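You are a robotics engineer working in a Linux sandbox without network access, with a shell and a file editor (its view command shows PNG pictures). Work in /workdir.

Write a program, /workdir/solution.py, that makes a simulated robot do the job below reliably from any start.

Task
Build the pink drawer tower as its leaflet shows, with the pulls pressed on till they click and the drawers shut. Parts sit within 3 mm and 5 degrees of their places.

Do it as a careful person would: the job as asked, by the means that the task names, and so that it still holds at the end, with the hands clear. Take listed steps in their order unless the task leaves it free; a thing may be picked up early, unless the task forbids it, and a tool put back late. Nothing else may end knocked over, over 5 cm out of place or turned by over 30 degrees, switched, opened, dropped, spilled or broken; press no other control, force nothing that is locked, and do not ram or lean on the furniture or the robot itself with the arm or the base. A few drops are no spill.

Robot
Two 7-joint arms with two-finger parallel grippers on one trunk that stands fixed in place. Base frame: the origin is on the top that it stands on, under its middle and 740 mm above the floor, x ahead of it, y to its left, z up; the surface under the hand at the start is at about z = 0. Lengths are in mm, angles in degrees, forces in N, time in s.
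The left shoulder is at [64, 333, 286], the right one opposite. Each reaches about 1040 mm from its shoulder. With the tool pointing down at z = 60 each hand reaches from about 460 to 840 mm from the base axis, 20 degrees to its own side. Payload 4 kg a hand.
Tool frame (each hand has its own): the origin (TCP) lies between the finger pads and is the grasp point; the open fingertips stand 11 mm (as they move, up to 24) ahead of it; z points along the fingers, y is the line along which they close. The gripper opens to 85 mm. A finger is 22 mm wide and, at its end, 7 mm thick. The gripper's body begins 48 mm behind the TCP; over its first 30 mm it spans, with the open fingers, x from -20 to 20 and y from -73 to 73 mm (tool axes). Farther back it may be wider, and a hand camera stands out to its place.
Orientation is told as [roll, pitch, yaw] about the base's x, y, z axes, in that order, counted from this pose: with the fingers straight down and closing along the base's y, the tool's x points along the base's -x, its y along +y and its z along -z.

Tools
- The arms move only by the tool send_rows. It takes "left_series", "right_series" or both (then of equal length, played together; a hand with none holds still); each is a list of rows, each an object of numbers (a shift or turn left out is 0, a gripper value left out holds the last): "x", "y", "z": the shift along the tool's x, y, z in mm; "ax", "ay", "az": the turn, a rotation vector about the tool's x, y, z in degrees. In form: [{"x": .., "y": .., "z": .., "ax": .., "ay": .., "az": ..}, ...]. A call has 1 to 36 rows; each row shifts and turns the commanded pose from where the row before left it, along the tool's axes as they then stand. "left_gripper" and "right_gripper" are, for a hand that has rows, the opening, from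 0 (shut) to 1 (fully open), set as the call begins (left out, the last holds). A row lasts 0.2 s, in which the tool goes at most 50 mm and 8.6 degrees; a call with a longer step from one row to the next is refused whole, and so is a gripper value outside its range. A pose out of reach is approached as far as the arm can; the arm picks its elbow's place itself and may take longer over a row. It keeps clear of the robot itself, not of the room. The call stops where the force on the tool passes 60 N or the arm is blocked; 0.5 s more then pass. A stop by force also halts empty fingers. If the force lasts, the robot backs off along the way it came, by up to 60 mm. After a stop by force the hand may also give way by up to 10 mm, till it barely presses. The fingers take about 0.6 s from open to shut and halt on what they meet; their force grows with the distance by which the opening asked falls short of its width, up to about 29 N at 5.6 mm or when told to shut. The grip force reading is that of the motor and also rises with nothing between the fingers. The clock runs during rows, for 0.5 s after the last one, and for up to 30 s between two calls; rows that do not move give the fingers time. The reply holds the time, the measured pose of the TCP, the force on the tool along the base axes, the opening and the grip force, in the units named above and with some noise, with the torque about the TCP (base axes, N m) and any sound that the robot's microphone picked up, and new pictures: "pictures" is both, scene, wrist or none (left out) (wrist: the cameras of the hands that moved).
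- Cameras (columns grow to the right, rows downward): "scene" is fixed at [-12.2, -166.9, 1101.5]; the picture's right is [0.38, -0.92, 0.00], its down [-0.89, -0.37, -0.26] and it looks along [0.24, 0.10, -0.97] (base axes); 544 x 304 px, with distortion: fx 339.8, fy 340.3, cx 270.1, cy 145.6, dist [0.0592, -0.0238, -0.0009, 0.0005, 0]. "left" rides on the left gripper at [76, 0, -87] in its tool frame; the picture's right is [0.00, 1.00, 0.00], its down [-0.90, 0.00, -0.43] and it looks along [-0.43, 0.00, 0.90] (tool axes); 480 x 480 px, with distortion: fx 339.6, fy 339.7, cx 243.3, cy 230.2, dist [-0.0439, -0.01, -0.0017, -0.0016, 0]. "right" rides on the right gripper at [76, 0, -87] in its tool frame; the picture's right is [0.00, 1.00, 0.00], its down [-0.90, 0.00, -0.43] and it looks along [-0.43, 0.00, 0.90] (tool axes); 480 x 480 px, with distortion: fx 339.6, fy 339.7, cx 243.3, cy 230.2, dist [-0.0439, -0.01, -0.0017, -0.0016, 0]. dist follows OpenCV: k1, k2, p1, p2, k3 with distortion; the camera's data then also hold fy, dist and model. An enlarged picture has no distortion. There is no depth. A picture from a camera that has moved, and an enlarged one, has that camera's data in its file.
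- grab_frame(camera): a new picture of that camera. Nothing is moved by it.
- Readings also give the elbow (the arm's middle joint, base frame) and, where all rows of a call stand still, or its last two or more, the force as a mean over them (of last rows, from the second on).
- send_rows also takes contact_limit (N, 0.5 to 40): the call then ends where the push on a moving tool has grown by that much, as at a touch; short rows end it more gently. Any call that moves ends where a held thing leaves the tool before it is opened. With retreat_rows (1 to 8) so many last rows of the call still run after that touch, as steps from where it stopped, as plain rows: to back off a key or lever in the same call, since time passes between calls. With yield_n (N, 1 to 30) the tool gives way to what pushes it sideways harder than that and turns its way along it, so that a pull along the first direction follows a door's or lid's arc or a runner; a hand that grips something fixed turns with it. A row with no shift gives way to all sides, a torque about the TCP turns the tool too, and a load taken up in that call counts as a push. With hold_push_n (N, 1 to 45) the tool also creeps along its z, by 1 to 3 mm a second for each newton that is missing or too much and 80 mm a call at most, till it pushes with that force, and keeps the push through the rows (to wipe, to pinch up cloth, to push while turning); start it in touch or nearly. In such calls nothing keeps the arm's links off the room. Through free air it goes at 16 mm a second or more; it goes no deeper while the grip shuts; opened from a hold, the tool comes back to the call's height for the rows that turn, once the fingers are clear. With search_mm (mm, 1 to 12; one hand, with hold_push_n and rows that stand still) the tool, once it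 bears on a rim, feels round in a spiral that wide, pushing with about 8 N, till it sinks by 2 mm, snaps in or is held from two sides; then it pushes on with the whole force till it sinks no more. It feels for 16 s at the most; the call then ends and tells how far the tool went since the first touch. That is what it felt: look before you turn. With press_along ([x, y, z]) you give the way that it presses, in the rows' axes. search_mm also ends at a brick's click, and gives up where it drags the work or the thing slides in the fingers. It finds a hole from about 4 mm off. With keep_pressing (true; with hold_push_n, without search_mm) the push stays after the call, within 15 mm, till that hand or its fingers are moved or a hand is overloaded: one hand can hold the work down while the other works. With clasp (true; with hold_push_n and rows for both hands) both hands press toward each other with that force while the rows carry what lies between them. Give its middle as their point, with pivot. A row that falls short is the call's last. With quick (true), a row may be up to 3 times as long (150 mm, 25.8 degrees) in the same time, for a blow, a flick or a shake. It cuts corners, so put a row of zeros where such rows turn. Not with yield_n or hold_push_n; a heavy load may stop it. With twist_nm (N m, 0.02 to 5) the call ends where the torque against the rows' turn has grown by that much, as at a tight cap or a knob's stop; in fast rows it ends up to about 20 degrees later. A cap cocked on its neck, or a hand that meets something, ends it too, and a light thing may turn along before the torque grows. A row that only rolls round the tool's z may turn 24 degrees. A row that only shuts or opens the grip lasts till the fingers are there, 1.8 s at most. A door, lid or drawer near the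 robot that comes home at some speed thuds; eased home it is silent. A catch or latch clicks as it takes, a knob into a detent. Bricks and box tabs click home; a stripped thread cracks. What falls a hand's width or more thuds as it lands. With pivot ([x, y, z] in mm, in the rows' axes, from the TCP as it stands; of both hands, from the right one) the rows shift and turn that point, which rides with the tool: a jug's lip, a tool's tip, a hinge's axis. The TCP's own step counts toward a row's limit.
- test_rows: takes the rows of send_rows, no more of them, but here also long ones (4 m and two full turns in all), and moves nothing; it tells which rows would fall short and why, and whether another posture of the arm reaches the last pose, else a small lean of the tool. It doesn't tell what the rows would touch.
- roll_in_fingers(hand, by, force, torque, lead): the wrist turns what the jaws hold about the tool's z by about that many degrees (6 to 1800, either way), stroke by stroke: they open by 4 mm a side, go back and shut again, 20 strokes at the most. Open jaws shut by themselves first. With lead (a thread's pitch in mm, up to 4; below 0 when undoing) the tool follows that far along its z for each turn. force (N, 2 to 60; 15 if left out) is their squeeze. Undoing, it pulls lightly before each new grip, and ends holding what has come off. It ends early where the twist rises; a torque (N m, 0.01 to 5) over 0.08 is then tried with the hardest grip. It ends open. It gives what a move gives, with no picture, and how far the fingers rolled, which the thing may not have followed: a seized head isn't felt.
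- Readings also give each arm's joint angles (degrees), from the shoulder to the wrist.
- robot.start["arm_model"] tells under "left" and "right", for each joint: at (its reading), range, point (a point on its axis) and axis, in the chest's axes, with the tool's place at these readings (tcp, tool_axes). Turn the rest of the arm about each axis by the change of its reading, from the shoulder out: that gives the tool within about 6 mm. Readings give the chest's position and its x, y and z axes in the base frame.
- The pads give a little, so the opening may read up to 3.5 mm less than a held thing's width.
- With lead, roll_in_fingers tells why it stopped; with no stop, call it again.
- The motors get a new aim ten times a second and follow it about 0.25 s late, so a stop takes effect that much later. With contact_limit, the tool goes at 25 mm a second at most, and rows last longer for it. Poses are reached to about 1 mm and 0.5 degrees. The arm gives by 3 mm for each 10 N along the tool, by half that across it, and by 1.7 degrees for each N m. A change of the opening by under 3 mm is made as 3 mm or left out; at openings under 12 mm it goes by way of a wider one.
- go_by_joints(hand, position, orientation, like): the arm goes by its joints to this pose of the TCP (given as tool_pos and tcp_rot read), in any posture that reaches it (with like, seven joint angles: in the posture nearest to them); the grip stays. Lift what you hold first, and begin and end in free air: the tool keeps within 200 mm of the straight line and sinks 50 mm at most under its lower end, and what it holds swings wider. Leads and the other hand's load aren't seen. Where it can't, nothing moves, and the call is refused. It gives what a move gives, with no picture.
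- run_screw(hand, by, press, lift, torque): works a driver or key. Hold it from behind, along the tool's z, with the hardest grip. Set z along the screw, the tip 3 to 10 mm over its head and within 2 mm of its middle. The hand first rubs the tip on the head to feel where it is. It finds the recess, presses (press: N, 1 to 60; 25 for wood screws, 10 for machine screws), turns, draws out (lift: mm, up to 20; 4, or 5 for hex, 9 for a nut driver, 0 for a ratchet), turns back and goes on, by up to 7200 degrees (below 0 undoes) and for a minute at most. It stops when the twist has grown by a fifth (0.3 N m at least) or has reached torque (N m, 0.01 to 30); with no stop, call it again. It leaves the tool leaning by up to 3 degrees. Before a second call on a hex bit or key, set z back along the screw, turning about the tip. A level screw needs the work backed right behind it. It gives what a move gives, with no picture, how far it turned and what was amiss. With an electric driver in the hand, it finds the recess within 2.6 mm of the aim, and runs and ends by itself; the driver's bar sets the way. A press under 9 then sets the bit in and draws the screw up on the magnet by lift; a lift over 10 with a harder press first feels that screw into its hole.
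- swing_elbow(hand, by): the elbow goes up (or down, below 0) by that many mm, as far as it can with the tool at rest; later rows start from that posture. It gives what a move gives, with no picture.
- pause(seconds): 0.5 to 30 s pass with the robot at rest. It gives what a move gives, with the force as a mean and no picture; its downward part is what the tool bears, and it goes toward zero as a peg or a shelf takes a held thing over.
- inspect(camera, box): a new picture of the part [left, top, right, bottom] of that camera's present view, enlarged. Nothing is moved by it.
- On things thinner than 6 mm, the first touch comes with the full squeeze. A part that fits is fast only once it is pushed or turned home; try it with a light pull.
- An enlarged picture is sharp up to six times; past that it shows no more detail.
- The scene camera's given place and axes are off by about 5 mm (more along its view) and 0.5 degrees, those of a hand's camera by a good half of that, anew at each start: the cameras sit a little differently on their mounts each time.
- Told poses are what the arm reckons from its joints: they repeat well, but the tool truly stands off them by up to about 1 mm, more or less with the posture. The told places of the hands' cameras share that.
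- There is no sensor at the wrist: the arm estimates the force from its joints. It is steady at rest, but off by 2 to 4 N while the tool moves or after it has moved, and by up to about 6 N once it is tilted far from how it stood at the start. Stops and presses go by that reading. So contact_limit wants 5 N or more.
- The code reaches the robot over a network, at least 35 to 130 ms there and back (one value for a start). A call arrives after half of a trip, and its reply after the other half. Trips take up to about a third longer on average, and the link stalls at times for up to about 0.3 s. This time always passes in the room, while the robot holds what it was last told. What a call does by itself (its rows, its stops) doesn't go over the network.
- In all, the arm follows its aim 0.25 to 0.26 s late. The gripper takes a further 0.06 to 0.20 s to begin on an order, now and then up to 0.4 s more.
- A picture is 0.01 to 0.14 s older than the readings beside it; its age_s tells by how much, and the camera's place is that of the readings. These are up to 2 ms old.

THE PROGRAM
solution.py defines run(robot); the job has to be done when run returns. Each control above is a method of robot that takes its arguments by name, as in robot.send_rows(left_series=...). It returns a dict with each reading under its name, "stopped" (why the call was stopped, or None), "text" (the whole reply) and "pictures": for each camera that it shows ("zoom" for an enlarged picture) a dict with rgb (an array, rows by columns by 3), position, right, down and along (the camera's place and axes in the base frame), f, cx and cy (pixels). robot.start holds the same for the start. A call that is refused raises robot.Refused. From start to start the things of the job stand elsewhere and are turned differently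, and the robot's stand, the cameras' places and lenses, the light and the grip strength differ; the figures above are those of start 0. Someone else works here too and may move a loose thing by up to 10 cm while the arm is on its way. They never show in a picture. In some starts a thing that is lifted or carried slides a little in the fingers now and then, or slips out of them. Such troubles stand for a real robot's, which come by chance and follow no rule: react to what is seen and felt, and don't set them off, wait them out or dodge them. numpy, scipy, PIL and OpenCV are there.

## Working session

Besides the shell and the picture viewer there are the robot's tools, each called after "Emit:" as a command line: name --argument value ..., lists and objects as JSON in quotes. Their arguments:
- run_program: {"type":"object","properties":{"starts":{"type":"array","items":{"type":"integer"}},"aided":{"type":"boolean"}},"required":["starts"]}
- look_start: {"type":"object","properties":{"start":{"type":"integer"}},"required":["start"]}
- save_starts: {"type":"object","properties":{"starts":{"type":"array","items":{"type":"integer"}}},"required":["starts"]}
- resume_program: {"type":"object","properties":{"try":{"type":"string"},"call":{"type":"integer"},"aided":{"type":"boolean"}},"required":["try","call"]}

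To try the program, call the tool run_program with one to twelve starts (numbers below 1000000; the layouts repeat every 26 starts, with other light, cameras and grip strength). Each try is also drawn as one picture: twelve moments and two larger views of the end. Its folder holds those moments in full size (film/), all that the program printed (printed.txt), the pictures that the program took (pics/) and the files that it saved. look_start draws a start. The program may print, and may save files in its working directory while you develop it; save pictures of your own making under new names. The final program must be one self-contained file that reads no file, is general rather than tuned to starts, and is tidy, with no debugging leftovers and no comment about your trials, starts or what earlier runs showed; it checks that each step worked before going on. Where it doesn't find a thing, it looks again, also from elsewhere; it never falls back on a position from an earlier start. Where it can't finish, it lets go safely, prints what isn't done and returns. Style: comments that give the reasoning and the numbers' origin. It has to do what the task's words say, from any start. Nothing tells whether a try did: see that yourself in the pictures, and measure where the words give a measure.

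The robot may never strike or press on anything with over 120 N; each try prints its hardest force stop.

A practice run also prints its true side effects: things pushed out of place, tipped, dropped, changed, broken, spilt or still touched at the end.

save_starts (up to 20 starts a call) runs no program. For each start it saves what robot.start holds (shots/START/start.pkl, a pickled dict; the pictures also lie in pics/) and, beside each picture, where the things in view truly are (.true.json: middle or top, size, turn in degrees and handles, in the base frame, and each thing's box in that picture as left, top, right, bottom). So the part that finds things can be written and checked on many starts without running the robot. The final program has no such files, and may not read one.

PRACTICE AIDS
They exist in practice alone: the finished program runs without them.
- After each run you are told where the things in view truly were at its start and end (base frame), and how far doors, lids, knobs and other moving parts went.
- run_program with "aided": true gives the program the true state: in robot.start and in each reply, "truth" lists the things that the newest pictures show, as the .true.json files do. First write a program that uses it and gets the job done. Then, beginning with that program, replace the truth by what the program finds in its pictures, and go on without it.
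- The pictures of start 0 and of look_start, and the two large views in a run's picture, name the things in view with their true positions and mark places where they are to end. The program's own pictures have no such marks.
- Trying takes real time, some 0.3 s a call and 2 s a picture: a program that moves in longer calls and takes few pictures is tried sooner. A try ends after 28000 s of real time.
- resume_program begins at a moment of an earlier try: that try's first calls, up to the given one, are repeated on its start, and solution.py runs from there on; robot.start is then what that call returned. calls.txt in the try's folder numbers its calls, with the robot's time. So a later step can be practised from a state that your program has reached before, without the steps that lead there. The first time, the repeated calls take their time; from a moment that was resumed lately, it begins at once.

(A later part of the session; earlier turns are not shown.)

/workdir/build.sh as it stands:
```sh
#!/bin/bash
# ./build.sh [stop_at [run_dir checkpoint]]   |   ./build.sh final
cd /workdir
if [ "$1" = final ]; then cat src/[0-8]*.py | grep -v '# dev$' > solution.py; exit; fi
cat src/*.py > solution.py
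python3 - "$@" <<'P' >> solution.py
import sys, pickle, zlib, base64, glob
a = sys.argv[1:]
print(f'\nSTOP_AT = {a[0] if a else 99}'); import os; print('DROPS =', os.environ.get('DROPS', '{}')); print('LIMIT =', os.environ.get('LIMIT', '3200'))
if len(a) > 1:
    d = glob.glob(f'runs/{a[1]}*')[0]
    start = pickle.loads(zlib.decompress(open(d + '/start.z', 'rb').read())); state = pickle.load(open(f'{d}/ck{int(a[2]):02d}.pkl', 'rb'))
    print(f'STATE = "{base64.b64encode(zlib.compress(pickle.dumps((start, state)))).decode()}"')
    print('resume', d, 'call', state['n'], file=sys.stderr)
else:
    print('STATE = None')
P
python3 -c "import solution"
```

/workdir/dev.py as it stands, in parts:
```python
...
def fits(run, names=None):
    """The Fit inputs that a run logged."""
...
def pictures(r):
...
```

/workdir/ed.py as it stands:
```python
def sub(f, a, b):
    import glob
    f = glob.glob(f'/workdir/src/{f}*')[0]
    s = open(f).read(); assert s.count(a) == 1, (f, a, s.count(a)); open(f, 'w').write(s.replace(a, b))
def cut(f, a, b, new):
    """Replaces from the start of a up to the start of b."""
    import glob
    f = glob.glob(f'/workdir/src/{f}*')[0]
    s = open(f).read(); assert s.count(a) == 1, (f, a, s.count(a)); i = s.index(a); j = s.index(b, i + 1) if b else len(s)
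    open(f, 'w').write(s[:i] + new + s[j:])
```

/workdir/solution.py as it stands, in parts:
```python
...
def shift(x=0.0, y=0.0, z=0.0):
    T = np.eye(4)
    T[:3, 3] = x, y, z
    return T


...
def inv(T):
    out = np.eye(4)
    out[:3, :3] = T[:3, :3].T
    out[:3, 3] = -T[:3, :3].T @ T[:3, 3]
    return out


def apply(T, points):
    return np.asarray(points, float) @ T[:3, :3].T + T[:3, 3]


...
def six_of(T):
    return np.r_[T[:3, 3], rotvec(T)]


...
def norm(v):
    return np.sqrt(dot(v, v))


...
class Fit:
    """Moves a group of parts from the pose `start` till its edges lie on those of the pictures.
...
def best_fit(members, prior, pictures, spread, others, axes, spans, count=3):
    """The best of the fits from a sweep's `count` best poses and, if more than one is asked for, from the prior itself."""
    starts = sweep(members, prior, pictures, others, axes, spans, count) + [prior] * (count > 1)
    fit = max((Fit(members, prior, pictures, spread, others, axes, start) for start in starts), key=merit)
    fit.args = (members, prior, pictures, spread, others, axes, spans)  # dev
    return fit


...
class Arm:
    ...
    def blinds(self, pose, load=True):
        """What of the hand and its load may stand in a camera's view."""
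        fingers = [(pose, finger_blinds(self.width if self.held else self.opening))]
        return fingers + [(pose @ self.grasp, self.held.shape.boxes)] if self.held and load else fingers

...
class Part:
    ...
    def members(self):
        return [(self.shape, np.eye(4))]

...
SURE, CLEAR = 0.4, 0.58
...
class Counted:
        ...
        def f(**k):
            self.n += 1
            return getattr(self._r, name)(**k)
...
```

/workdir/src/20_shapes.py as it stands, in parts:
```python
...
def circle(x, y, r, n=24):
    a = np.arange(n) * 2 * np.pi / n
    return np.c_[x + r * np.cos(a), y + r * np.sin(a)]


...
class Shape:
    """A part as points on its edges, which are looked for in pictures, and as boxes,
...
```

```bash
cd /workdir && cat > t45.py <<'E'
import sys, glob, numpy as np, dev, solution as S, itertools
from solution import *
from multiprocessing import Pool
def fit_new(part, prior, pads, picture, others):
    def trial(by, spread, spans, count):
        slide = shift(*pads[:3, :3] @ by)
        return best_fit(part.members, slide @ prior, [picture], spread, others, slide @ pads, spans, count)
    askew = 3 if part.kind == 'pull' else 1
    fit = trial([0, 0, 0], (1.3, 1.5, 1.5, askew, 4, askew), {0: (1, 1), 1: (3, 0.75), 2: (1, 1)}, 3)
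    y = np.clip(apply(inv(pads) @ fit.pose @ inv(prior), pads[:3, 3])[1], -3, 3)
    for gain, by, spread, spans in (
            (0.45, [0, y, 7], (1.2, 0.6, 8, askew, 3, askew), {0: (3, 1), 2: (12, 1), 4: (4, 2)}),
            (0.9, [0, y, 0], (4, 0.6, 4, askew, 6, askew), {0: (8, 1), 2: (8, 1), 4: (12, 2)}),
            (1.5, [0, y, 0], (9, 0.6, 9, askew, 15, askew), {0: (24, 1.5), 2: (18, 1.5), 4: (28, 3)})):
        if gain < 1 or fit.match < SURE:
            slid = trial(by, spread, spans, 4)
            if slid.match - fit.match + (fit.oddness - slid.oddness) / 40 > gain / np.sqrt(max(slid.seen, 20)):
                fit = slid
    return fit
def one(run):
    out = []
    for r in dev.fits(run, NAMES):
        pics, m = dev.pictures(r), dev.members(r)
        tool = pics[0].blinds[0][0]
        by = np.array([0, (inv(tool) @ r.axes)[1, 3], 7 * (r.spread[0] == 1.2)])
        back = shift(*-tool[:3, :3] @ by); prior, pads = back @ r.prior, back @ r.axes
        part = Part(r.kinds[0][0], prior)
        a = S.Fit(m, r.prior, pics, r.spread, r.others, r.axes, r.pose)
        b = fit_new(part, prior, pads, pics[0], r.others)
        da, db = (six_of(inv(pads) @ f.pose @ inv(prior) @ pads) for f in (a, b))
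        out.append((run, r.n, r.name, a.match, b.match, b.seen, da, db))
    return out
NAMES = tuple(sys.argv[1].split(','))
if __name__ == '__main__':
    runs = [d.split('/')[1] for p in sys.argv[2:] for d in sorted(glob.glob(f'runs/{p}*/fits.pkl'))]
    with Pool(2) as pool:
        rows = sum(pool.map(one, runs, 1), [])
    rows.sort(key=lambda r: -norm((r[7] - r[6]) * [1, 1, 1, .2, .2, .2])); print(len(rows), np.mean([r[3] for r in rows]), np.mean([r[4] for r in rows]))
    for r in rows[:22]: print(*r[:3], *['%.2f' % v for v in r[3:6]], np.round(r[6], 1), np.round(r[7], 1))
    rows.sort(key=lambda r: r[4]); print()
    for r in rows[:8]: print(*r[:3], *['%.2f' % v for v in r[3:6]], np.round(r[6], 1), np.round(r[7], 1))
E
time python3 t45.py hand_pull 032 030 029; time python3 t45.py hand_div,hand_cup,hand_wall,hand_dr 032 030
```

```text
153 0.581506461660125 0.6299552855043453
032_start161 27 hand_pull 0.40 0.66 72.84 [-0.2 -0.1 -0.2  0.  -0.3  0.1] [-0.3 -2.7 -0.1  0.6 -0.2  0.6]
032_start161 29 hand_pull 0.39 0.63 72.85 [ 0.1 -0.1 -0.2 -0.  -0.1  0.1] [ 0.1 -2.6 -0.1  0.6 -0.1  0.8]
032_start161 35 hand_pull 0.44 0.68 72.85 [-0.2 -0.1  0.  -0.1  0.2  0.2] [-0.3 -2.6  0.2  0.3  0.2  0.9]
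030_start165 122 hand_pull 0.44 0.57 51.69 [ 0.2 -0.1  0.2 -0.  -0.2  0.1] [-0.7  0.   2.1 -2.  -1.   1.7]
032_start163 24 hand_pull 0.74 0.72 70.32 [-3.2  0.5 -0.6  0.1  5.6 -0.1] [-3.1  0.5  1.   0.3 -1.  -0.1]
029_start158 126 hand_pull 0.17 0.27 73.15 [-0.1 -1.2  3.7  0.   0.1 -0.1] [-0.  -3.2  3.6  1.1  0.2 -1.7]
032_start167 117 hand_pull 0.43 0.68 70.15 [-0.2 -0.1 -0.1  0.   1.6 -0.1] [-0.7 -0.1  1.7  2.2 -0.8 -1.5]
032_start161 38 hand_pull 0.37 0.62 73.34 [-0.  -0.3  0.   0.1  1.6  0. ] [-0.  -2.2  0.7  0.6  0.6  1.5]
029_start162 111 hand_pull 0.09 0.14 97.32 [-0.2 -0.1 -0.2  0.1 -0.2 -0. ] [-0.6  1.7 -0.5 -1.4 -0.9 -0.5]
030_start165 125 hand_pull 0.53 0.68 48.79 [-0.4  0.1  0.  -0.1 -0.7  0. ] [-1.4  0.3  1.5 -1.2 -0.8  0.8]
032_start164 84 hand_pull 0.35 0.60 24.98 [-0.2 -0.4  1.9  0.1 -0.4 -0. ] [ 0.2 -0.7  0.2  2.   0.3 -2.1]
029_start173 179 hand_pull 0.55 0.60 77.90 [ 0.7  0.2  0.9 -0.   1.8 -0.1] [ 0.1  0.3  2.4 -0.3 -1.6 -0.7]
029_start173 175 hand_pull 0.36 0.61 86.65 [-0.4  1.8  0.4  0.1  1.1 -0.1] [-0.9  2.1  1.7  2.3 -2.6 -2.3]
030_start165 129 hand_pull 0.64 0.74 49.44 [-0.1  0.1  0.2 -0.  -0.3 -0. ] [-0.8  0.2  1.6 -1.5 -0.8  1. ]
032_start164 71 hand_pull 0.28 0.60 95.77 [-0.3 -0.4 -0.3  0.1 -0.5 -0.2] [ 0.   0.2 -0.4  4.7 -2.2 -2.7]
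029_start176 29 hand_pull 0.60 0.59 69.37 [-0.1 -0.3  0.4  0.  -2.9  0. ] [-0.3 -0.3 -0.6 -0.1  0.7  0.4]
032_start164 76 hand_pull 0.24 0.58 95.73 [-0.6 -0.5 -0.5  0.1 -0.9 -0.2] [-0.3  0.1 -0.8  4.4 -2.3 -2.8]
029_start181 115 hand_pull 0.54 0.70 77.22 [-0.9  1.8  2.   0.1 -0.4 -0.3] [-1.5  1.6  3.   1.4 -0.3 -1. ]
029_start173 72 hand_pull 0.57 0.62 89.51 [ 0.6  1.   0.7 -0.1 -0.9 -0.1] [ 0.   1.4  1.6  0.9 -1.3  0.2]
029_start173 131 hand_pull 0.73 0.69 63.45 [-0.2  0.9  1.6  0.  -0.3  0. ] [ 0.4  1.1  0.8  0.2 -0.7  0.2]
032_start161 40 hand_pull 0.65 0.60 73.05 [-1.2 -1.6 -0.   0.1  3.6  0.2] [-0.5 -1.5  0.2  0.8  0.8  0.8]
032_start164 81 hand_pull 0.28 0.43 95.85 [-0.6 -0.6 -0.4  0.1 -0.5 -0.3] [-0.3 -0.1 -0.6  2.  -1.5 -2.7]

029_start162 111 hand_pull 0.09 0.14 97.32 [-0.2 -0.1 -0.2  0.1 -0.2 -0. ] [-0.6  1.7 -0.5 -1.4 -0.9 -0.5]
029_start173 127 hand_pull 0.18 0.20 86.39 [ 0.8  0.3  0.7  0.  -0.6  0. ] [ 0.9  0.5  0.8  0.1 -0.3  0. ]
029_start181 111 hand_pull 0.26 0.26 79.70 [-0.1 -0.  -0.  -0.  -0.4  0. ] [-0.  -0.  -0.  -0.1 -0.4  0.2]
029_start158 126 hand_pull 0.17 0.27 73.15 [-0.1 -1.2  3.7  0.   0.1 -0.1] [-0.  -3.2  3.6  1.1  0.2 -1.7]
029_start173 140 hand_pull 0.24 0.34 91.83 [ 0.2  1.1  0.1 -0.3 -0.   0.6] [ 0.2  1.   0.2 -0.6  0.1  1.6]
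032_start161 128 hand_pull 0.34 0.38 100.92 [-0.2 -0.  -0.1  0.1  1.8 -0.1] [-0.3 -0.   0.   0.5  2.  -1.2]
030_start165 111 hand_pull 0.37 0.39 53.74 [-0.6 -0.3 -0.4  0.  -1.5  0.1] [-0.6 -0.3 -0.3 -0.1 -1.8  0.7]
029_start173 143 hand_pull 0.37 0.39 35.80 [-0.   1.   7.5 -0.1 -0.   0.1] [ 0.   0.9  7.4 -0.4 -0.   0.6]
324 0.5860763248474341 0.5868020865748556
030_start180 39 hand_divider 0.80 0.81 33.51 [ 0.   0.1 -0.   0.   0.1 -0.1] [ 0.   0.2  5.2  0.   0.1 -0.1]
032_start161 122 hand_drawer 0.57 0.68 282.60 [-0.4 -0.4  0.7 -0.8 -0.3  0.3] [-0.5 -3.1  1.2 -0.6 -0.2  0.3]
032_start161 124 hand_drawer 0.60 0.64 137.00 [-0.2  0.2 -0.2  0.1 -0.1  0.1] [-0.3 -2.4  0.  -0.  -0.3 -0. ]
032_start161 163 hand_cup 0.52 0.47 197.29 [ 0.9 -1.4 -3.  -0.8  0.3  0.2] [-0.2 -1.2 -0.8 -0.7  1.1  0.2]
032_start161 161 hand_cup 0.44 0.57 214.91 [-0.5 -2.4  2.   1.2 -0.2 -0.3] [-0.  -3.5  0.3 -0.2 -0.   0.1]
030_start165 33 hand_divider 0.48 0.55 56.55 [-0.1  0.1  0.1  0.1 -0.7 -0.1] [-0.5  0.1  1.5  0.2 -0.4 -0.2]
032_start163 18 hand_drawer 0.49 0.49 274.35 [ 1.5 -1.1 -1.1 -0.5 -0.4  0.1] [ 1.3 -1.1 -0.6 -0.3 -0.4  0.2]
032_start160 18 hand_drawer 0.61 0.62 265.74 [-0.1  1.4  0.7 -0.2 -0.6 -0.3] [ 0.   1.3  0.2 -0.4 -0.6 -0.4]
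032_start160 33 hand_divider 0.49 0.46 47.60 [-0.7 -0.1 -0.3 -0.1 -0.3  0.4] [-0.4 -0.2 -0.1 -0.1 -0.3  0.4]
030_start159 107 hand_drawer 0.48 0.47 292.57 [ 1.8 -0.8 -0.   0.5  0.3  0.2] [ 1.6 -0.8  0.2  0.3  0.3  0.1]
030_start157 111 hand_drawer 0.60 0.60 288.80 [ 0.6 -1.5  0.6  0.1 -0.2  0.1] [ 0.6 -1.5  0.4  0.2 -0.2  0.2]
032_start164 32 hand_divider 0.58 0.62 63.09 [ 0.2 -1.2  0.3 -0.2 -0.4 -0.3] [ 0.2 -1.4  0.3 -0.1 -0.4 -0.1]
032_start160 105 hand_drawer 0.43 0.41 227.46 [-1.2  0.6  1.1 -0.1 -0.3 -0.2] [-1.1  0.6  0.9 -0.1 -0.3 -0.3]
032_start161 91 hand_divider 0.63 0.64 47.36 [-0.5  0.2 -0.2  0.3 -0.3  0.5] [-0.4  0.2 -0.1  0.4 -1.   0.4]
030_start171 32 hand_divider 0.64 0.66 67.79 [-0.5  0.7  4.3  0.1 -0.1 -0.6] [-0.5  0.8  4.2 -0.3 -0.1 -0.4]
032_start164 89 hand_divider 0.61 0.62 61.30 [-0.4 -1.4  4.1  0.2 -0.1 -0.2] [-0.3 -1.4  4.   0.2 -0.1 -0.1]
032_start156 128 hand_divider 0.60 0.59 48.11 [-0.8  0.3 -0.4  0.2 -0.6 -0. ] [-0.8  0.4 -0.4  0.  -0.6 -0.2]
030_start166 81 hand_divider 0.61 0.61 48.20 [-0.7  0.3 -0.5 -0.1 -1.3 -0. ] [-0.7  0.4 -0.6 -0.2 -1.2 -0.3]
032_start156 146 hand_cup 0.56 0.53 231.31 [-1.   0.4 -0.1 -0.   0.1 -0. ] [-0.9  0.5 -0.2  0.2 -0.  -0. ]
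030_start159 119 hand_drawer 0.43 0.43 177.91 [ 0.6 -0.2 -0.5 -0.4  0.2 -0.1] [ 0.6 -0.2 -0.4 -0.4  0.2 -0. ]
030_start171 139 hand_cup 0.52 0.53 211.77 [ 0.3 -0.1 -0.6 -0.1  0.4 -0. ] [ 0.4 -0.1 -0.6 -0.   0.6  0. ]
030_start159 14 hand_wall 0.63 0.63 189.95 [ 0.1 -0.1 -0.9 -0.1  0.6 -0.1] [ 0.2 -0.1 -0.9 -0.1  0.6 -0.1]

032_start160 105 hand_drawer 0.43 0.41 227.46 [-1.2  0.6  1.1 -0.1 -0.3 -0.2] [-1.1  0.6  0.9 -0.1 -0.3 -0.3]
032_start164 154 hand_cup 0.42 0.42 193.32 [-0.  -0.1 -0.4  0.1  0.2 -0. ] [-0.  -0.1 -0.4  0.1  0.2 -0. ]
030_start159 119 hand_drawer 0.43 0.43 177.91 [ 0.6 -0.2 -0.5 -0.4  0.2 -0.1] [ 0.6 -0.2 -0.4 -0.4  0.2 -0. ]
032_start167 62 hand_drawer 0.43 0.43 229.85 [-0.2  0.1  0.1 -0.5 -0.3  0.2] [-0.2  0.2  0.1 -0.5 -0.3  0.2]
030_start180 170 hand_cup 0.44 0.44 202.46 [ 0.2 -0.1 -0.4 -0.   0.3 -0. ] [ 0.2 -0.1 -0.4 -0.   0.3 -0. ]
030_start159 20 hand_drawer 0.44 0.44 146.97 [ 0.3  0.3 -0.6 -0.3 -0.2 -0.1] [ 0.3  0.3 -0.6 -0.3 -0.2 -0.1]
032_start161 165 hand_cup 0.45 0.44 174.46 [ 0.1 -0.1 -0.5 -0.7  0.2  0.2] [ 0.2 -0.1 -0.4 -0.4  0.   0.1]
030_start159 111 hand_drawer 0.44 0.44 288.71 [-0.2 -0.1 -0.   0.1 -0.2  0. ] [-0.2 -0.1 -0.   0.1 -0.2  0. ]
real	0m49.846s
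user	1m36.611s
sys	0m0.351s

real	1m59.124s
user	3m53.656s
sys	0m0.417s
```

```bash
cd /workdir && cat > /tmp/e.py <<'E'
from ed import sub, cut
cut('66', "    fit = trial([0, 0, 0]", "        if gain < 1", '''    # The camera's place may be off by 3 mm against the fingers, and a pull is so short that it can sit askew.
    askew = 3 if part.kind == 'pull' else 1
    fit = trial([0, 0, 0], (1.3, 1.5, 1.5, askew, 4, askew), {0: (1, 1), 1: (3, 0.75), 2: (1, 1)}, 3)
    y = np.clip(apply(inv(pads) @ fit.pose @ inv(prior), pads[:3, 3])[1], -3, 3)
    # Things behind the part have edges too, so the less likely a slide and the less is seen, the better it has to fit.
    # Most slides go straight down.
    for gain, by, spread, spans in (
            (0.45, [0, y, 7], (1.2, 0.6, 8, askew, 3, askew), {0: (3, 1), 2: (12, 1), 4: (4, 2)}),
            (0.9, [0, y, 0], (4, 0.6, 4, askew, 6, askew), {0: (8, 1), 2: (8, 1), 4: (12, 2)}),
            (1.5, [0, y, 0], (9, 0.6, 9, askew, 15, askew), {0: (24, 1.5), 2: (18, 1.5), 4: (28, 3)})):
''')
sub('20', "s, r, height = Shape('teal'), 21, 48", "s, r, height = Shape('teal'), 20.9, 48")
sub('20', "circle(0, 0, r - 2.5, 48)", "circle(0, 0, r - 2.2, 48)")
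E
PYTHONPATH=/workdir python3 /tmp/e.py && ./build.sh && grep -n -B12 -A6 "fell short" runs/032_start167/log.txt | cut -c1-250 | head -40; grep -n -B6 -A6 "arm was stopped" runs/032_start163/log.txt | cut -c1-330
```

```text
680-[ 798  1053]   fit f092 check_shelf match 0.60 seen 704 doubt [0.1  0.09 0.24 0.41 0.41 0.12]
681-[ 798  1053]     CHECK shelf [ 0.84  0.47 -0.05 -0.03  0.2   0.08]
682-[ 798  1053] === checkpoint 13 at call 504
683-[ 799  1053] PLAN wall [289. 218.  32.] right width 12 cost 0.17 leans 0 0 
684-[ 800  1053]     lookout [-35. -40.  70.] 0.77
685-[ 802  1060]    . send_ l 24  [440.9, 330.8, 418.8] [0.0, 0.1, 89.6] lag [ 1.   0.7 -1.2] F [-0.6, -1.0, -0.3] w 35.9 q [24, 10, 31, 77, -5, 95, 96]  
686-[ 804  1068]    . send_ r 36  [238.9, 136.1, 120.2] [-0.3, -0.1, 179.8] lag [1.2 1.4 3.7] F [-1.5, 0.2, 0.3] w 14.1 q [63, 37, -9, 91, 6, 52, -74]  
687-[ 805  1069]    . send_ r 3  [256.4, 178.7, 120.8] [-0.3, -0.1, 179.8] lag [2.  0.4 4.3] F [-1.2, -0.9, -0.3] w 14.1 q [64, 42, -8, 81, 6, 57, -74]  
688-[ 806  1069]   fit f093 see_wall match 0.60 seen 357 doubt [0.16 0.13 0.43 0.16 0.19 0.13]
689-[ 806  1069]     merits [124] moved [ 0.9  0.6 -0.2 -0.  -0.  -0. ]
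690-[ 806  1071]    . send_ r 3  [290.8, 220.0, 86.8] [-0.3, -0.2, 179.8] lag [2.1 0.8 4.5] F [0.2, 0.3, 0.1] w 14.1 q [63, 51, -8, 70, 6, 60, -71]  
691-[ 807  1072]    . send_ r 4  [290.5, 219.9, 86.9] [-0.4, -0.1, 179.8] lag [1.8 0.7 4.6] F [-0.2, 0.5, 0.1] w 14.1 q [63, 51, -8, 70, 6, 60, -72]  
692:[ 807  1072] SETBACK the right arm fell short
693-[ 808  1072] PLAN wall [289. 219.  32.] right width 12 cost 0.17 leans 0 0 
694-[ 808  1072]     lookout [35. 40. 70.] 0.76
695-[ 809  1075]    . send_ r 7  [298.1, 228.4, 98.5] [-0.5, 0.0, -141.2] lag [ 0.5 -0.1 -0.8] F [-2.6, -0.2, -1.7] w 14.1 q [58, 52, -18, 66, 16, 64, -38]  
696-[ 810  1078]    . go_by r 0  [297.9, 228.7, 99.4] [-0.2, 0.0, -140.9] lag [0.3 0.2 0.1] F [-1.4, -1.1, -1.1] w 14.1 q [77, 52, 22, 67, -19, 65, -16]  
697-[ 812  1082]    . send_ r 21  [323.7, 258.5, 115.2] [0.1, 0.0, -0.3] lag [-0.  -0.7 -1.1] F [-1.2, -1.1, -0.1] w 14.1 q [61, 56, -11, 53, 10, 72, 109]  
698-[ 813  1082]   fit f094 see_wall match 0.63 seen 344 doubt [0.22 0.15 0.5  0.17 0.2  0.16]
775-[ 855  1059]    . send_ l 2 {'contact_limit': 8.0} [214.2, -327.3, 40.7] [0.3, -0.2, 173.3] lag [-0.6  0.4 -0.1] F [1.7, -0.2, 1.2] w 14.1 q [78, 65, 3, 46, -3, 69, -68]  
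776-[ 856  1061]    . send_ l 4 {'left_gripper': 0.0} [214.7, -327.1, 41.1] [0.3, 0.3, 173.4] lag [-0.1  0.6  0.3] F [0.3, -1.5, 1.1] w 2.9 q [78, 65, 3, 47, -3, 68, -69]  
777-[ 856  1062]    . send_ l 4  [214.5, -327.1, 58.0] [0.4, 0.2, 173.4] lag [-0.3  0.6  1.2] F [0.4, -0.7, 0.1] w 2.9 q [78, 64, 3, 46, -3, 70, -69]  
778-[ 857  1063]    . send_ l 1  [214.5, -326.6, 69.9] [0.3, 0.2, 173.4] lag [-0.3  1.1  0.4] F [1.0, -0.7, 0.6] w 0.0 q [78, 63, 4, 46, -3, 71, -69]  
779-[ 857  1063] SETBACK the drawer slipped out of the fingers
780-[ 858  1064]    . send_ l 24  [214.6, -327.7, 78.6] [0.5, 0.3, 173.4] lag [ -89.9 -366.6 -341.4] F [1.9, 0.0, 2.3] w 0.0 q [78, 62, 4, 45, -3, 72, -69] {'stopped in row 1 (left hand)': 'the held thing left the tool; the commanded pose is now the measured one'} STOP stopped in row 1 (left hand): the held thing left the tool; 
781:[ 858  1064] SETBACK the left arm was stopped: stopped in row 1 (left hand): the held thing left the tool; the commanded pose is now the measured one
782-[ 861  1070]    . send_ l 24  [304.6, 39.7, 419.4] [0.1, -0.3, -140.0] lag [ 0.1  0.8 -0.6] F [1.0, -0.3, 1.5] w 0.0 q [62, 9, 15, 76, -3, 95, -87]  
783-[ 862  1072]    . send_ r 11  [249.4, -404.9, 273.8] [-0.1, -7.9, 140.2] lag [-0.1  0.3  0.1] F [0.4, -0.9, 4.7] w 22.4 q [12, -8, 33, 120, 2, 74, -21]  
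784-[ 865  1078]    . send_ r 23  [252.4, -338.6, 273.2] [0.1, 14.2, 39.9] lag [0.  0.6 0.2] F [1.0, -1.4, 1.1] w 22.4 q [14, -4, 5, 119, 8, 78, -152]  
785-[ 889  1078]     NOTE stray 0.68 0.0 [ 209. -376.   -0.    1.   -0.  173.]
786-[ 895  1099]    . send_ r 6  [262.1, -352.6, 129.8] [0.2, 14.0, 20.1] lag [ 0.2 -0.6  0. ] F [1.6, -0.6, 2.2] w 22.4 q [11, 14, 12, 133, 3, 46, -160]  
787-[ 898  1105]    . send_ r 26  [227.1, -377.1, 141.2] [0.1, -19.9, 160.1] lag [-0.  -0.1  0.1] F [0.7, 1.4, 1.4] w 22.4 q [-26, 15, -10, 132, 2, 54, -5]  
```

Emit:
run_program --starts '[168,169,170,172,174,175]'

```text
start 168: the program ran to its end; ended at 1521 s after 754 calls; force stops 0; side effects: none; picture: runs/033_start168/film.png
truly, at the start (base frame, mm): tower base middle [250.0, -64.0, 9.0], turned 84.0 degrees; side wall middle [229.0, 89.0, 33.0], turned -89.0 degrees; side wall middle [228.0, 129.0, 33.0], turned -89.0 degrees; tower drawer middle [295.0, -181.0, 15.0], turned -97.0 degrees; drawer divider middle [392.0, -330.0, 17.0], turned -84.0 degrees; tower shelf middle [428.0, 145.0, 9.0], turned 117.0 degrees; side wall middle [227.0, 169.0, 33.0], turned -89.0 degrees; side wall middle [226.0, 209.0, 33.0], turned -89.0 degrees; tower drawer middle [210.0, -316.0, 15.0], turned -96.0 degrees; drawer divider middle [435.0, -326.0, 17.0], turned -84.0 degrees; tower shelf middle [391.0, 349.0, 9.0], turned 86.0 degrees; side wall middle [225.0, 249.0, 33.0], turned -89.0 degrees; side wall middle [224.0, 289.0, 33.0], turned -89.0 degrees; tower drawer middle [450.0, -203.0, 15.0], turned 69.0 degrees; drawer divider middle [479.0, -321.0, 17.0], turned -84.0 degrees; tower top middle [413.0, -54.0, 8.0], turned -93.0 degrees
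truly, at the end (base frame, mm): tower base middle [249.0, -63.0, 9.0], turned 84.0 degrees; side wall middle [243.0, -108.0, 34.0], turned 84.0 degrees; side wall middle [253.0, -18.0, 34.0], turned -96.0 degrees; tower drawer middle [255.0, -65.0, 24.0], turned 84.0 degrees; tower shelf middle [248.0, -63.0, 52.0], turned 84.0 degrees; side wall middle [243.0, -108.0, 76.0], turned 84.0 degrees; side wall middle [253.0, -18.0, 76.0], turned -96.0 degrees; tower drawer middle [254.0, -64.0, 108.0], turned 84.0 degrees; tower shelf middle [248.0, -63.0, 94.0], turned 84.0 degrees; side wall middle [243.0, -108.0, 118.0], turned 84.0 degrees; side wall middle [253.0, -18.0, 118.0], turned -96.0 degrees; tower drawer middle [256.0, -65.0, 66.0], turned 84.0 degrees; tower top middle [248.0, -63.0, 135.0], turned 84.0 degrees; brush cup middle [226.0, -62.0, 156.0], turned 97.0 degrees; drawer pull middle [315.0, -71.0, 67.0], turned 84.0 degrees; drawer pull middle [314.0, -71.0, 25.0], turned 84.0 degrees

start 169: the program ran to its end; ended at 1443 s after 722 calls; force stops 0; side effects: none; picture: runs/033_start169/film.png
truly, at the start (base frame, mm): tower base middle [292.0, -50.0, 9.0], turned -95.0 degrees; side wall middle [199.0, 46.0, 33.0], turned -94.0 degrees; side wall middle [202.0, 86.0, 33.0], turned -94.0 degrees; tower drawer middle [123.0, -81.0, 15.0], turned -103.0 degrees; drawer divider middle [400.0, -317.0, 17.0], turned -87.0 degrees; tower shelf middle [383.0, 88.0, 9.0], turned -81.0 degrees; side wall middle [204.0, 126.0, 33.0], turned -94.0 degrees; side wall middle [206.0, 166.0, 33.0], turned -94.0 degrees; tower drawer middle [159.0, -217.0, 15.0], turned -93.0 degrees; drawer divider middle [444.0, -315.0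, 17.0], turned -87.0 degrees; tower shelf middle [537.0, 256.0, 9.0], turned 8.0 degrees; side wall middle [209.0, 206.0, 33.0], turned -94.0 degrees; side wall middle [211.0, 246.0, 33.0], turned -94.0 degrees; tower drawer middle [468.0, -189.0, 15.0], turned -96.0 degrees; drawer divider middle [488.0, -312.0, 17.0], turned -87.0 degrees; tower top middle [461.0, -68.0, 8.0], turned -84.0 degrees
truly, at the end (base frame, mm): tower base middle [292.0, -50.0, 9.0], turned -95.0 degrees; side wall middle [297.0, -5.0, 34.0], turned 85.0 degrees; side wall middle [288.0, -94.0, 34.0], turned 84.0 degrees; tower drawer middle [285.0, -49.0, 24.0], turned -96.0 degrees; tower shelf middle [293.0, -50.0, 52.0], turned -96.0 degrees; side wall middle [297.0, -5.0, 76.0], turned 84.0 degrees; side wall middle [288.0, -95.0, 76.0], turned 84.0 degrees; tower drawer middle [285.0, -49.0, 66.0], turned -95.0 degrees; tower shelf middle [292.0, -49.0, 94.0], turned -96.0 degrees; side wall middle [297.0, -5.0, 118.0], turned 84.0 degrees; side wall middle [288.0, -94.0, 118.0], turned 84.0 degrees; tower drawer middle [286.0, -48.0, 108.0], turned -96.0 degrees; tower top middle [292.0, -49.0, 135.0], turned -96.0 degrees; brush cup middle [315.0, -51.0, 156.0], turned 37.0 degrees; drawer pull middle [225.0, -44.0, 67.0], turned -95.0 degrees; drawer pull middle [226.0, -42.0, 109.0], turned -96.0 degrees

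start 170: the program ran to its end; ended at 2124 s after 952 calls; force stops 0; side effects: none; picture: runs/033_start170/film.png
truly, at the start (base frame, mm): tower base middle [333.0, -55.0, 9.0], turned -156.0 degrees; side wall middle [284.0, 90.0, 33.0], turned -94.0 degrees; side wall middle [287.0, 130.0, 33.0], turned -94.0 degrees; tower drawer middle [148.0, -152.0, 15.0], turned -33.0 degrees; drawer divider middle [411.0, -324.0, 17.0], turned -90.0 degrees; tower shelf middle [444.0, 114.0, 9.0], turned 158.0 degrees; side wall middle [289.0, 170.0, 33.0], turned -94.0 degrees; side wall middle [292.0, 210.0, 33.0], turned -94.0 degrees; tower drawer middle [232.0, -311.0, 15.0], turned 69.0 degrees; drawer divider middle [455.0, -324.0, 17.0], turned -90.0 degrees; tower shelf middle [458.0, 309.0, 9.0], turned 50.0 degrees; side wall middle [295.0, 250.0, 33.0], turned -94.0 degrees; side wall middle [297.0, 290.0, 33.0], turned -94.0 degrees; tower drawer middle [386.0, -206.0, 15.0], turned -89.0 degrees; drawer divider middle [499.0, -324.0, 17.0], turned -90.0 degrees; tower top middle [480.0, -52.0, 8.0], turned -90.0 degrees
truly, at the end (base frame, mm): tower base middle [334.0, -57.0, 9.0], turned -155.0 degrees; side wall middle [294.0, -76.0, 34.0], turned 25.0 degrees; tower shelf middle [335.0, -57.0, 52.0], turned -155.0 degrees; side wall middle [375.0, -38.0, 76.0], turned 25.0 degrees; side wall middle [294.0, -76.0, 76.0], turned -155.0 degrees; tower drawer middle [333.0, -51.0, 108.0], turned -155.0 degrees; tower shelf middle [335.0, -57.0, 94.0], turned -155.0 degrees; side wall middle [375.0, -38.0, 118.0], turned 25.0 degrees; side wall middle [294.0, -76.0, 118.0], turned 25.0 degrees; tower drawer middle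 [332.0, -50.0, 66.0], turned -155.0 degrees; tower top middle [334.0, -57.0, 135.0], turned -155.0 degrees; brush cup middle [344.0, -77.0, 156.0], turned -123.0 degrees; drawer pull middle [307.0, 3.0, 109.0], turned -154.0 degrees; drawer pull middle [307.0, 4.0, 67.0], turned -155.0 degrees

start 172: the program ran to its end; ended at 1779 s after 821 calls; force stops 0; side effects: none; picture: runs/033_start172/film.png
truly, at the start (base frame, mm): tower base middle [296.0, -38.0, 9.0], turned -70.0 degrees; side wall middle [319.0, 93.0, 33.0], turned -85.0 degrees; side wall middle [315.0, 133.0, 33.0], turned -85.0 degrees; tower drawer middle [225.0, -190.0, 15.0], turned -117.0 degrees; drawer divider middle [402.0, -334.0, 17.0], turned -88.0 degrees; tower shelf middle [460.0, 94.0, 9.0], turned -95.0 degrees; side wall middle [311.0, 173.0, 33.0], turned -85.0 degrees; side wall middle [308.0, 212.0, 33.0], turned -85.0 degrees; tower drawer middle [205.0, -315.0, 15.0], turned -84.0 degrees; drawer divider middle [446.0, -332.0, 17.0], turned -88.0 degrees; tower shelf middle [522.0, 309.0, 9.0], turned -21.0 degrees; side wall middle [304.0, 252.0, 33.0], turned -85.0 degrees; side wall middle [301.0, 292.0, 33.0], turned -85.0 degrees; tower drawer middle [444.0, -211.0, 15.0], turned -99.0 degrees; drawer divider middle [490.0, -331.0, 17.0], turned -88.0 degrees; tower top middle [452.0, -82.0, 8.0], turned 88.0 degrees
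truly, at the end (base frame, mm): tower base middle [298.0, -37.0, 9.0], turned -70.0 degrees; side wall middle [283.0, 5.0, 34.0], turned 110.0 degrees; side wall middle [314.0, -79.0, 34.0], turned 110.0 degrees; tower drawer middle [292.0, -40.0, 24.0], turned -70.0 degrees; tower shelf middle [299.0, -37.0, 52.0], turned -70.0 degrees; side wall middle [283.0, 5.0, 76.0], turned 110.0 degrees; side wall middle [314.0, -79.0, 76.0], turned 110.0 degrees; tower drawer middle [292.0, -39.0, 66.0], turned -70.0 degrees; tower shelf middle [299.0, -37.0, 94.0], turned -70.0 degrees; side wall middle [284.0, 6.0, 118.0], turned 110.0 degrees; side wall middle [314.0, -79.0, 118.0], turned 110.0 degrees; tower drawer middle [292.0, -38.0, 108.0], turned -70.0 degrees; drawer divider middle [504.0, 129.0, 1.0], turned -85.0 degrees; tower top middle [452.0, -82.0, 8.0], turned 88.0 degrees; brush cup middle [333.0, -360.0, 24.0], turned 174.0 degrees; drawer pull middle [236.0, -59.0, 109.0], turned -71.0 degrees
Traceback (most recent call last):
  File "solution.py", line 2907, in run
    job.build()
    ~~~~~~~~~^^
  File "solution.py", line 2759, in build
    self.persist(self.install)
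    ~~~~~~~~~~~~^^^^^^^^^^^^^^
  File "solution.py", line 2662, in persist
    raise Impasse(reason)
<run_path>.Impasse: the divider slipped out of the fingers

start 174: the program ran to its end; ended at 1494 s after 687 calls; force stops 0; side effects: none; picture: runs/033_start174/film.png
truly, at the start (base frame, mm): tower base middle [318.0, 270.0, 9.0], turned -91.0 degrees; side wall middle [209.0, 371.0, 33.0], turned -101.0 degrees; side wall middle [217.0, 410.0, 33.0], turned -101.0 degrees; tower drawer middle [168.0, 132.0, 15.0], turned 53.0 degrees; drawer divider middle [415.0, 0.0, 17.0], turned -99.0 degrees; tower shelf middle [469.0, 358.0, 9.0], turned -96.0 degrees; side wall middle [225.0, 450.0, 33.0], turned -101.0 degrees; side wall middle [232.0, 489.0, 33.0], turned -101.0 degrees; tower drawer middle [165.0, -41.0, 15.0], turned -40.0 degrees; drawer divider middle [459.0, -6.0, 17.0], turned -99.0 degrees; tower shelf middle [433.0, 507.0, 9.0], turned 166.0 degrees; side wall middle [240.0, 528.0, 33.0], turned -101.0 degrees; side wall middle [247.0, 567.0, 33.0], turned -101.0 degrees; tower drawer middle [461.0, 121.0, 15.0], turned -88.0 degrees; drawer divider middle [502.0, -13.0, 17.0], turned -99.0 degrees; tower top middle [458.0, 232.0, 8.0], turned -89.0 degrees
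truly, at the end (base frame, mm): tower base middle [319.0, 270.0, 9.0], turned -92.0 degrees; side wall middle [320.0, 315.0, 34.0], turned -92.0 degrees; side wall middle [317.0, 225.0, 34.0], turned -92.0 degrees; tower drawer middle [312.0, 271.0, 24.0], turned -92.0 degrees; tower shelf middle [319.0, 270.0, 52.0], turned -92.0 degrees; side wall middle [321.0, 315.0, 76.0], turned -92.0 degrees; side wall middle [318.0, 225.0, 76.0], turned -92.0 degrees; tower drawer middle [313.0, 269.0, 108.0], turned -92.0 degrees; tower shelf middle [319.0, 270.0, 94.0], turned -92.0 degrees; side wall middle [321.0, 315.0, 118.0], turned -92.0 degrees; side wall middle [318.0, 224.0, 118.0], turned -92.0 degrees; tower drawer middle [311.0, 271.0, 66.0], turned -92.0 degrees; drawer divider middle [503.0, -13.0, 17.0], turned -99.0 degrees; tower top middle [458.0, 232.0, 8.0], turned -89.0 degrees; brush cup middle [316.0, 115.0, 24.0], turned -1.0 degrees; drawer pull middle [114.0, 361.0, 10.0], turned -31.0 degrees
Traceback (most recent call last):
  File "solution.py", line 2907, in run
    job.build()
    ~~~~~~~~~^^
  File "solution.py", line 2759, in build
    self.persist(self.install)
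    ~~~~~~~~~~~~^^^^^^^^^^^^^^
  File "solution.py", line 2662, in persist
    raise Impasse(reason)
<run_path>.Impasse: no pull can be brought to its place

start 175: the program ran to its end; ended at 1960 s after 895 calls; force stops 0; side effects: none; picture: runs/033_start175/film.png
truly, at the start (base frame, mm): tower base middle [288.0, -78.0, 9.0], turned 0.0 degrees; side wall middle [257.0, 33.0, 33.0], turned -73.0 degrees; side wall middle [245.0, 72.0, 33.0], turned -73.0 degrees; tower drawer middle [261.0, -200.0, 15.0], turned -80.0 degrees; drawer divider middle [419.0, -316.0, 17.0], turned -91.0 degrees; tower shelf middle [413.0, 132.0, 9.0], turned 129.0 degrees; side wall middle [234.0, 110.0, 33.0], turned -73.0 degrees; side wall middle [222.0, 148.0, 33.0], turned -73.0 degrees; tower drawer middle [278.0, -320.0, 15.0], turned 90.0 degrees; drawer divider middle [463.0, -317.0, 17.0], turned -91.0 degrees; tower shelf middle [544.0, 295.0, 9.0], turned 157.0 degrees; side wall middle [211.0, 187.0, 33.0], turned -73.0 degrees; side wall middle [199.0, 225.0, 33.0], turned -73.0 degrees; tower drawer middle [436.0, -207.0, 15.0], turned -91.0 degrees; drawer divider middle [507.0, -318.0, 17.0], turned -91.0 degrees; tower top middle [441.0, -78.0, 8.0], turned -83.0 degrees
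truly, at the end (base frame, mm): tower base middle [288.0, -76.0, 9.0], turned 0.0 degrees; side wall middle [243.0, -76.0, 34.0], turned 180.0 degrees; tower drawer middle [288.0, -84.0, 24.0], turned 0.0 degrees; tower shelf middle [288.0, -76.0, 52.0], turned 0.0 degrees; side wall middle [243.0, -76.0, 76.0], turned 180.0 degrees; tower drawer middle [288.0, -84.0, 108.0], turned 0.0 degrees; tower shelf middle [288.0, -76.0, 94.0], turned 0.0 degrees; side wall middle [243.0, -76.0, 118.0], turned 180.0 degrees; side wall middle [333.0, -76.0, 118.0], turned 180.0 degrees; tower drawer middle [288.0, -83.0, 66.0], turned -1.0 degrees; drawer divider middle [287.0, -78.0, 110.0], turned 180.0 degrees; tower top middle [288.0, -76.0, 135.0], turned 0.0 degrees; brush cup middle [288.0, -54.0, 156.0], turned -166.0 degrees; drawer pull middle [287.0, -144.0, 25.0], turned -1.0 degrees; drawer pull middle [287.0, -143.0, 109.0], turned 0.0 degrees; drawer pull middle [287.0, -143.0, 67.0], turned -1.0 degrees
```

```bash
cd /workdir; W=1800 ./ov 033
```

```text
== 033_start168 [1219  1521] NOTE done
3: drawer L w2.8 c0.15 se.68 ha.57 to.69 TM[-1.8,0.6,3.3,0.2] v33 ha.54 re.64 NOTE realign [ 0.5 -0.2 -0.2 -0. -0. -0. ] 0.64 288 v0 ha.55 to.67 ch.66 ok
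12: drawer 1 is out by 1.03 tilt -0.0 shelf L w26.5 c0.38 se.64 <the fingers met something over the shelf> shelf L w19.5 c0.44 se.07(f090) se.08(f091) an.00(f092) NOTE any -274 0 [ -0.1 -0.02 0.99 206.32] 0.0 <a shelf is not where it was> NOTE stray 0.72 0.0 [415. 254. 1. -1. 1. 87.] se.57 an.57 NOTE any 496 497 [ 0.01 -0. 1. 0.39] 0.0 shelf R w26.5 c0.3 se.67 ha.67 to.73 v1 ha.69 ch.70 ok
== 033_start169 [1187  1443] NOTE done
6: drawer 0 is out by 1.04 tilt -0.0 shelf R w26.5 c0.24 se.67 <the fingers missed the shelf or have it askew> shelf R w26.5 c0.24 se.01(f044) se.03(f045) an.00(f046) NOTE any -322 0 [ 0.1 0.23 -0.97 213.37] 0.0 <a shelf is not where it was> NOTE stray 0.72 0.0 [465. 59. 0. -1. 0. -83.] se.62 an.62 NOTE any 542 543 [-0. -0.01 1. 0.04] 0.0 shelf L w26.5 c0.32 se.66 ha.64 to.69 v0 ha.63 ch.67 ok
== 033_start170 [1626  2124] NOTE done
4: pull R w26.0 c2.27 se.48 se.67 !stopped in row 32 (right hand): the held thing left the tool; the comm! <the pull slipped out of the fingers> NOTE stray 0.54 0.0 [ 415. -105. 13. 26. -63. 16.] se.34(f025) an.36(f026) NOTE any 18 22 [ 0.91 0.05 0.41 13.74] 0.0 NOTE stray 0.37 0.0 [ 352. -352. 17. 104. -36. -22.] se.23(f027) an.00(f028) NOTE any -6 0 [ -0.4 0.7 0.6 171. ] 0.0 se.30(f029) an.36(f030) NOTE any 9 19 [ 0.2 -0.03 0.98 1.34] 0.0 NOTE recount cup 0.0 refound cup [ 270. -413. -0. -0. 0. 5.] -> [ 344. -366. -0. 0. 0. 6.] NOTE stray 0.47 0.0 [ 421. -109. 11. -37. -83. -48.] se.32(f031) an.45 NOTE any 11 33 [-1. 0.08 0.04 12.91] 0.0 pull L w26.0 c12.01 STOP se.36(f033) se.41 an.41 NOTE any 24 25 [-1. -0. -0.03 8.94] 0.0 <the pull lies otherwise than planned for> to.58 ch.61 ok to.69 ch.73 ok pull L w24.0 c11.61 STOP se.29(f040) se.41 an.41 NOTE any 25 27 [-0.99 0.16 -0.04 15.82] 0.0 <the fingers missed the pull or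 have it askew> to.55 ch.63 ok to.65 ch.67 ok pull L w24.0 c11.86 STOP se.29(f047) se.36(f048) an.37(f049) NOTE any 16 20 [ 0.99 -0.12 0.01 16.74] 0.0 <a pull is not where it was> NOTE stray 0.69 0.0 [ 413. -107. 5. 17. -6. 21.] se.70 an.70 NOTE any 89 92 [0.25 0.41 0.88 6.91] 0.0 to.00(f052) TM[-9.0,-9.0,-0.7,-6.0] ch.00(f053) CK[-3.0,-3.0,-0.0,0.0,-0.0,0.0] to.74 ch.74 ok to.00(f056) TM[-9.0,-8.9,0.6,-6.0] ch.00(f057) CK[-3.0,-3.0,0.0,0.0,0.0,-0.0] to.73 ch.73 ok pull L w26.0 c3.03 se.42 se.76 ha.61 to.65 ho.47 "heard: snap" v-0 ha.59 to.66 ho.61 ch.68 ok
5: drawer 0 is out by 0.64 tilt -0.0 divider R w3.0 c0.04 se.79 !stopped in row 15 (right hand): the held thing left the tool; the comm! <the divider slipped out of the fingers> NOTE stray 0.74 0.0 [ 362. -148. 1. 0. -1. 165.] se.70 an.70 NOTE any 173 173 [-0. -0. 1. -2.95] 0.0 to.62 TM[-2.1,-0.1,-0.5,0.2] ch.64 ok to.70 ch.69 ok divider R w3.0 c0.03 se.76 ha.68 to.71 ho.57 v1 ha.70 to.67 ho.70 ch.82 ok to.67 ch.66 ok to.64 ch.66 ok
8: wall R w12 c0.17 se.68 !stopped in row 8 (right hand): the held thing left the tool; the comma! "heard: thud" <the wall slipped out of the fingers> NOTE stray 0.65 0.0 [303. 187. 9. -2. -2. -86.] se.49 an.49 NOTE any 167 168 [-0.01 0.01 1. 8.47] 0.0 wall R w12 c0.02 se.69 ha.64 to.63 v0 ha.57 to.58 ch.61 ok
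11: drawer 1 is out by 0.3 tilt 0.0 divider R w3.0 c1.87 se.70 ha.73 to.69 ho.70 v-0 ha.23(f126) to.65 ho.74 ch.70 ok to.64 ch.60 ok to.67 ch.66 ok
12: drawer 1 is out by 1.07 tilt 0.0 shelf L w26.5 c0.33 se.65 !stopped in row 4 (left hand): the held thing left the tool; the comman! <the shelf slipped out of the fingers> NOTE stray 0.62 0.0 [456. 311. -2. -0. 2. 50.] se.61 an.60 NOTE any 549 547 [ 0. 0.01 1. -0.06] 0.0 shelf L w19.5 c0.5 se.65 ha.65 to.68 TM[0.5,0.2,1.9,-0.2] v0 ha.62 ch.66 ok
== 033_start172 
13: wall R w12 c0.17 se.62 <the right arm fell short> wall R w12 c0.17 se.69 ha.63 to.60 v1 ha.59 to.60 ch.55 ok
17: drawer 2 is out by 0.43 tilt 0.0 divider R w3.0 c0.03 se.74 !stopped in row 18 (right hand): the held thing left the tool; the comm! "heard: thud" <the divider slipped out of the fingers> NOTE stray 0.73 0.0 [ 460. -258. 6. -89. 45. -41.] se.58 an.58 NOTE any 86 86 [ 0.01 -1. -0.1 2.91] 0.0 divider R w25.0 c17.6 STOP se.69 <the divider lies otherwise than planned for> divider R w25.0 c17.45 STOP se.67 ha.72 v0 se.67 divider R w69.0 c11.25 STOP se.67 <the divider lies otherwise than planned for> divider L w69.0 c17.24 STOP se.68 <the divider lies otherwise than planned for> divider R w69.0 c11.45 STOP se.59 <the fingers missed the divider or have it askew> to.58 TM[2.5,0.1,-0.2,0.1] ch.63 ok to.63 ch.62 ok divider L w69.0 c11.43 STOP se.18(f140) se.14(f141) an.65 NOTE any -37 139 [ 0. 1. -0.06 2.24] 0.0 <the divider lies otherwise than planned for> divider R w69.0 c10.87 STOP se.66 <the divider lies otherwise than planned for> divider L w69.0 c16.87 STOP se.63 <the divider lies otherwise than planned for> divider R w69.0 c11.18 STOP se.60 <the fingers missed the divider or have it askew> to.70 ch.70 ok to.54 TM[0.2,-5.9,0.8,0.2] ch.63 CK[1.7,-0.3,0.0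,-0.3,-2.0,-0.2] divider L w69.0 c11.28 STOP se.65 <the divider lies otherwise than planned for> divider R w69.0 c12.38 STOP se.66 !stopped in row 7 (right hand): the held thing left the tool; the comma! "heard: thud" <the divider slipped out of the fingers> NOTE stray 0.69 0.0 [ 392. -218. 2. 83. -6. -7.] se.55 an.55 NOTE any 78 79 [ 0.03 -0.99 -0.1 3.17] 0.0 divider L w69.0 c7.71 STOP se.55 !stopped in row 1 (left hand): the held thing left the tool; the comman! <the fingers missed the divider or have it askew> divider R w69.0 c7.9 STOP se.22(f155) se.20(f156) an.40 NOTE any -11 4 [ 0.99 -0.01 -0.11 177.91] 0.0 <a divid
== 033_start174 
16: pull R w26.0 c2.87 se.51 !stopped in row 5 (right hand): the held thing left the tool; the comma! "heard: thud" <the pull slipped out of the fingers> NOTE stray 0.36 0.03 [324. 107. 48. -77. -41. 62.] se.36(f110) an.00(f111) NOTE any 14 0 [ 0.97 0.17 -0.15 193.26] 0.0 NOTE stray 0.58 0.0 [120. 362. 6. -15. -30. -41.] "right hand out of reach, approached as far as the arm can: row 3 " se.47 an.48 NOTE any 20 23 [ 0.61 -0.13 0.78 4.72] 0.0 se.60 <no pull can be brought to its place> se.60 <no pull can be brought to its place> se.59 <no pull can be brought to its place> se.61 <no pull can be brought to its place> se.59 <no pull can be brought to its place> se.51 an.57 NOTE any 24 32 [0.25 0.01 0.97 5.61] 0.0 <no pull can be brought to its place> se.49 an.50 NOTE any 27 29 [0.22 0.66 0.72 9.56] 0.0 <no pull can be brought to its place> se.48 an.48 NOTE any 27 27 [0.15 0.66 0.73 9.66] 0.0 <no pull can be brought to its place> se.48 an.44 NOTE any 27 21 [-0.25 -0.75 0.61 0.49] 0.0 <no pull can be brought to its place> se.47 an.48 NOTE any 27 28 [ 0.23 0.65 0.72 10.17] 0.0 <no pull can be brought to its place> se.46 an.45 NOTE any 26 26 [0.23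 0.65 0.72 9.68] 0.0 <no pull can be brought to its place> se.49 an.47 NOTE any 29 27 [0.23 0.65 0.72 9.68] 0.0 <no pull can be brought to its place> se.48 an.48 NOTE any 28 27 [0.24 0.65 0.72 9.94] 0.0 <no pull can be brought to its place>
== 033_start175 [1583  1960] NOTE done
3: drawer L w2.8 c0.15 se.71 ha.51 to.74 TM[1.8,0.3,1.0,0.1] v32 ha.59 re.54 NOTE realign [-0. 0.2 -0.1 -0. 0. 0.1] 0.54 201 v-1 ha.55 to.70 ch.67 ok
10: pull R w26.0 c3.77 STOP se.62 !stopped in row 26 (right hand): the held thing left the tool; the comm! "heard: thud" <the pull slipped out of the fingers> NOTE stray 0.65 0.0 [ 526. -255. 9. 124. -126. 3.] se.70 an.71 NOTE any 83 83 [ 0.08 -0.04 -1. 10.29] 0.0 pull L w26.0 c5.17 STOP se.64 ha.76 v-1 se.79 pull R w26.0 c1.76 se.72 !stopped in row 6 (right hand): the held thing left the tool; the comma! "heard: thud" <the pull slipped out of the fingers> NOTE stray 0.74 0.0 [475. 143. 10. 6. 177. 12.] se.69 an.70 NOTE any 94 97 [-0.01 0.01 -1. 9.48] 0.0 pull L w26.0 c12.04 STOP se.59 ha.58 !stopped in row 1 (left hand): the held thing left the tool; the comman! <the pull slipped out of the fingers> NOTE stray 0.74 0.0 [439. 96. 9. 174. -37. 4.] se.68 an.69 NOTE any 88 89 [-0.02 -0.01 -1. 10.36] 0.0 pull R w26.0 c13.25 STOP se.58 !stopped in row 5 (right hand): the held thing left the tool; the comma! "heard: thud" <the pull slipped out of the fingers> NOTE stray 0.69 0.0 [421. 77. 7. 28. 6. 14.] se.76 an.76 NOTE any 108 109 [0.01 0.47 0.88 7.2 ] 0.0 pull R w26.0 c1.75 se.55 ha.72 to.75 ho.65 "heard: snap" v1 ha.61 to.76 ho.69 ch.87 ok
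```

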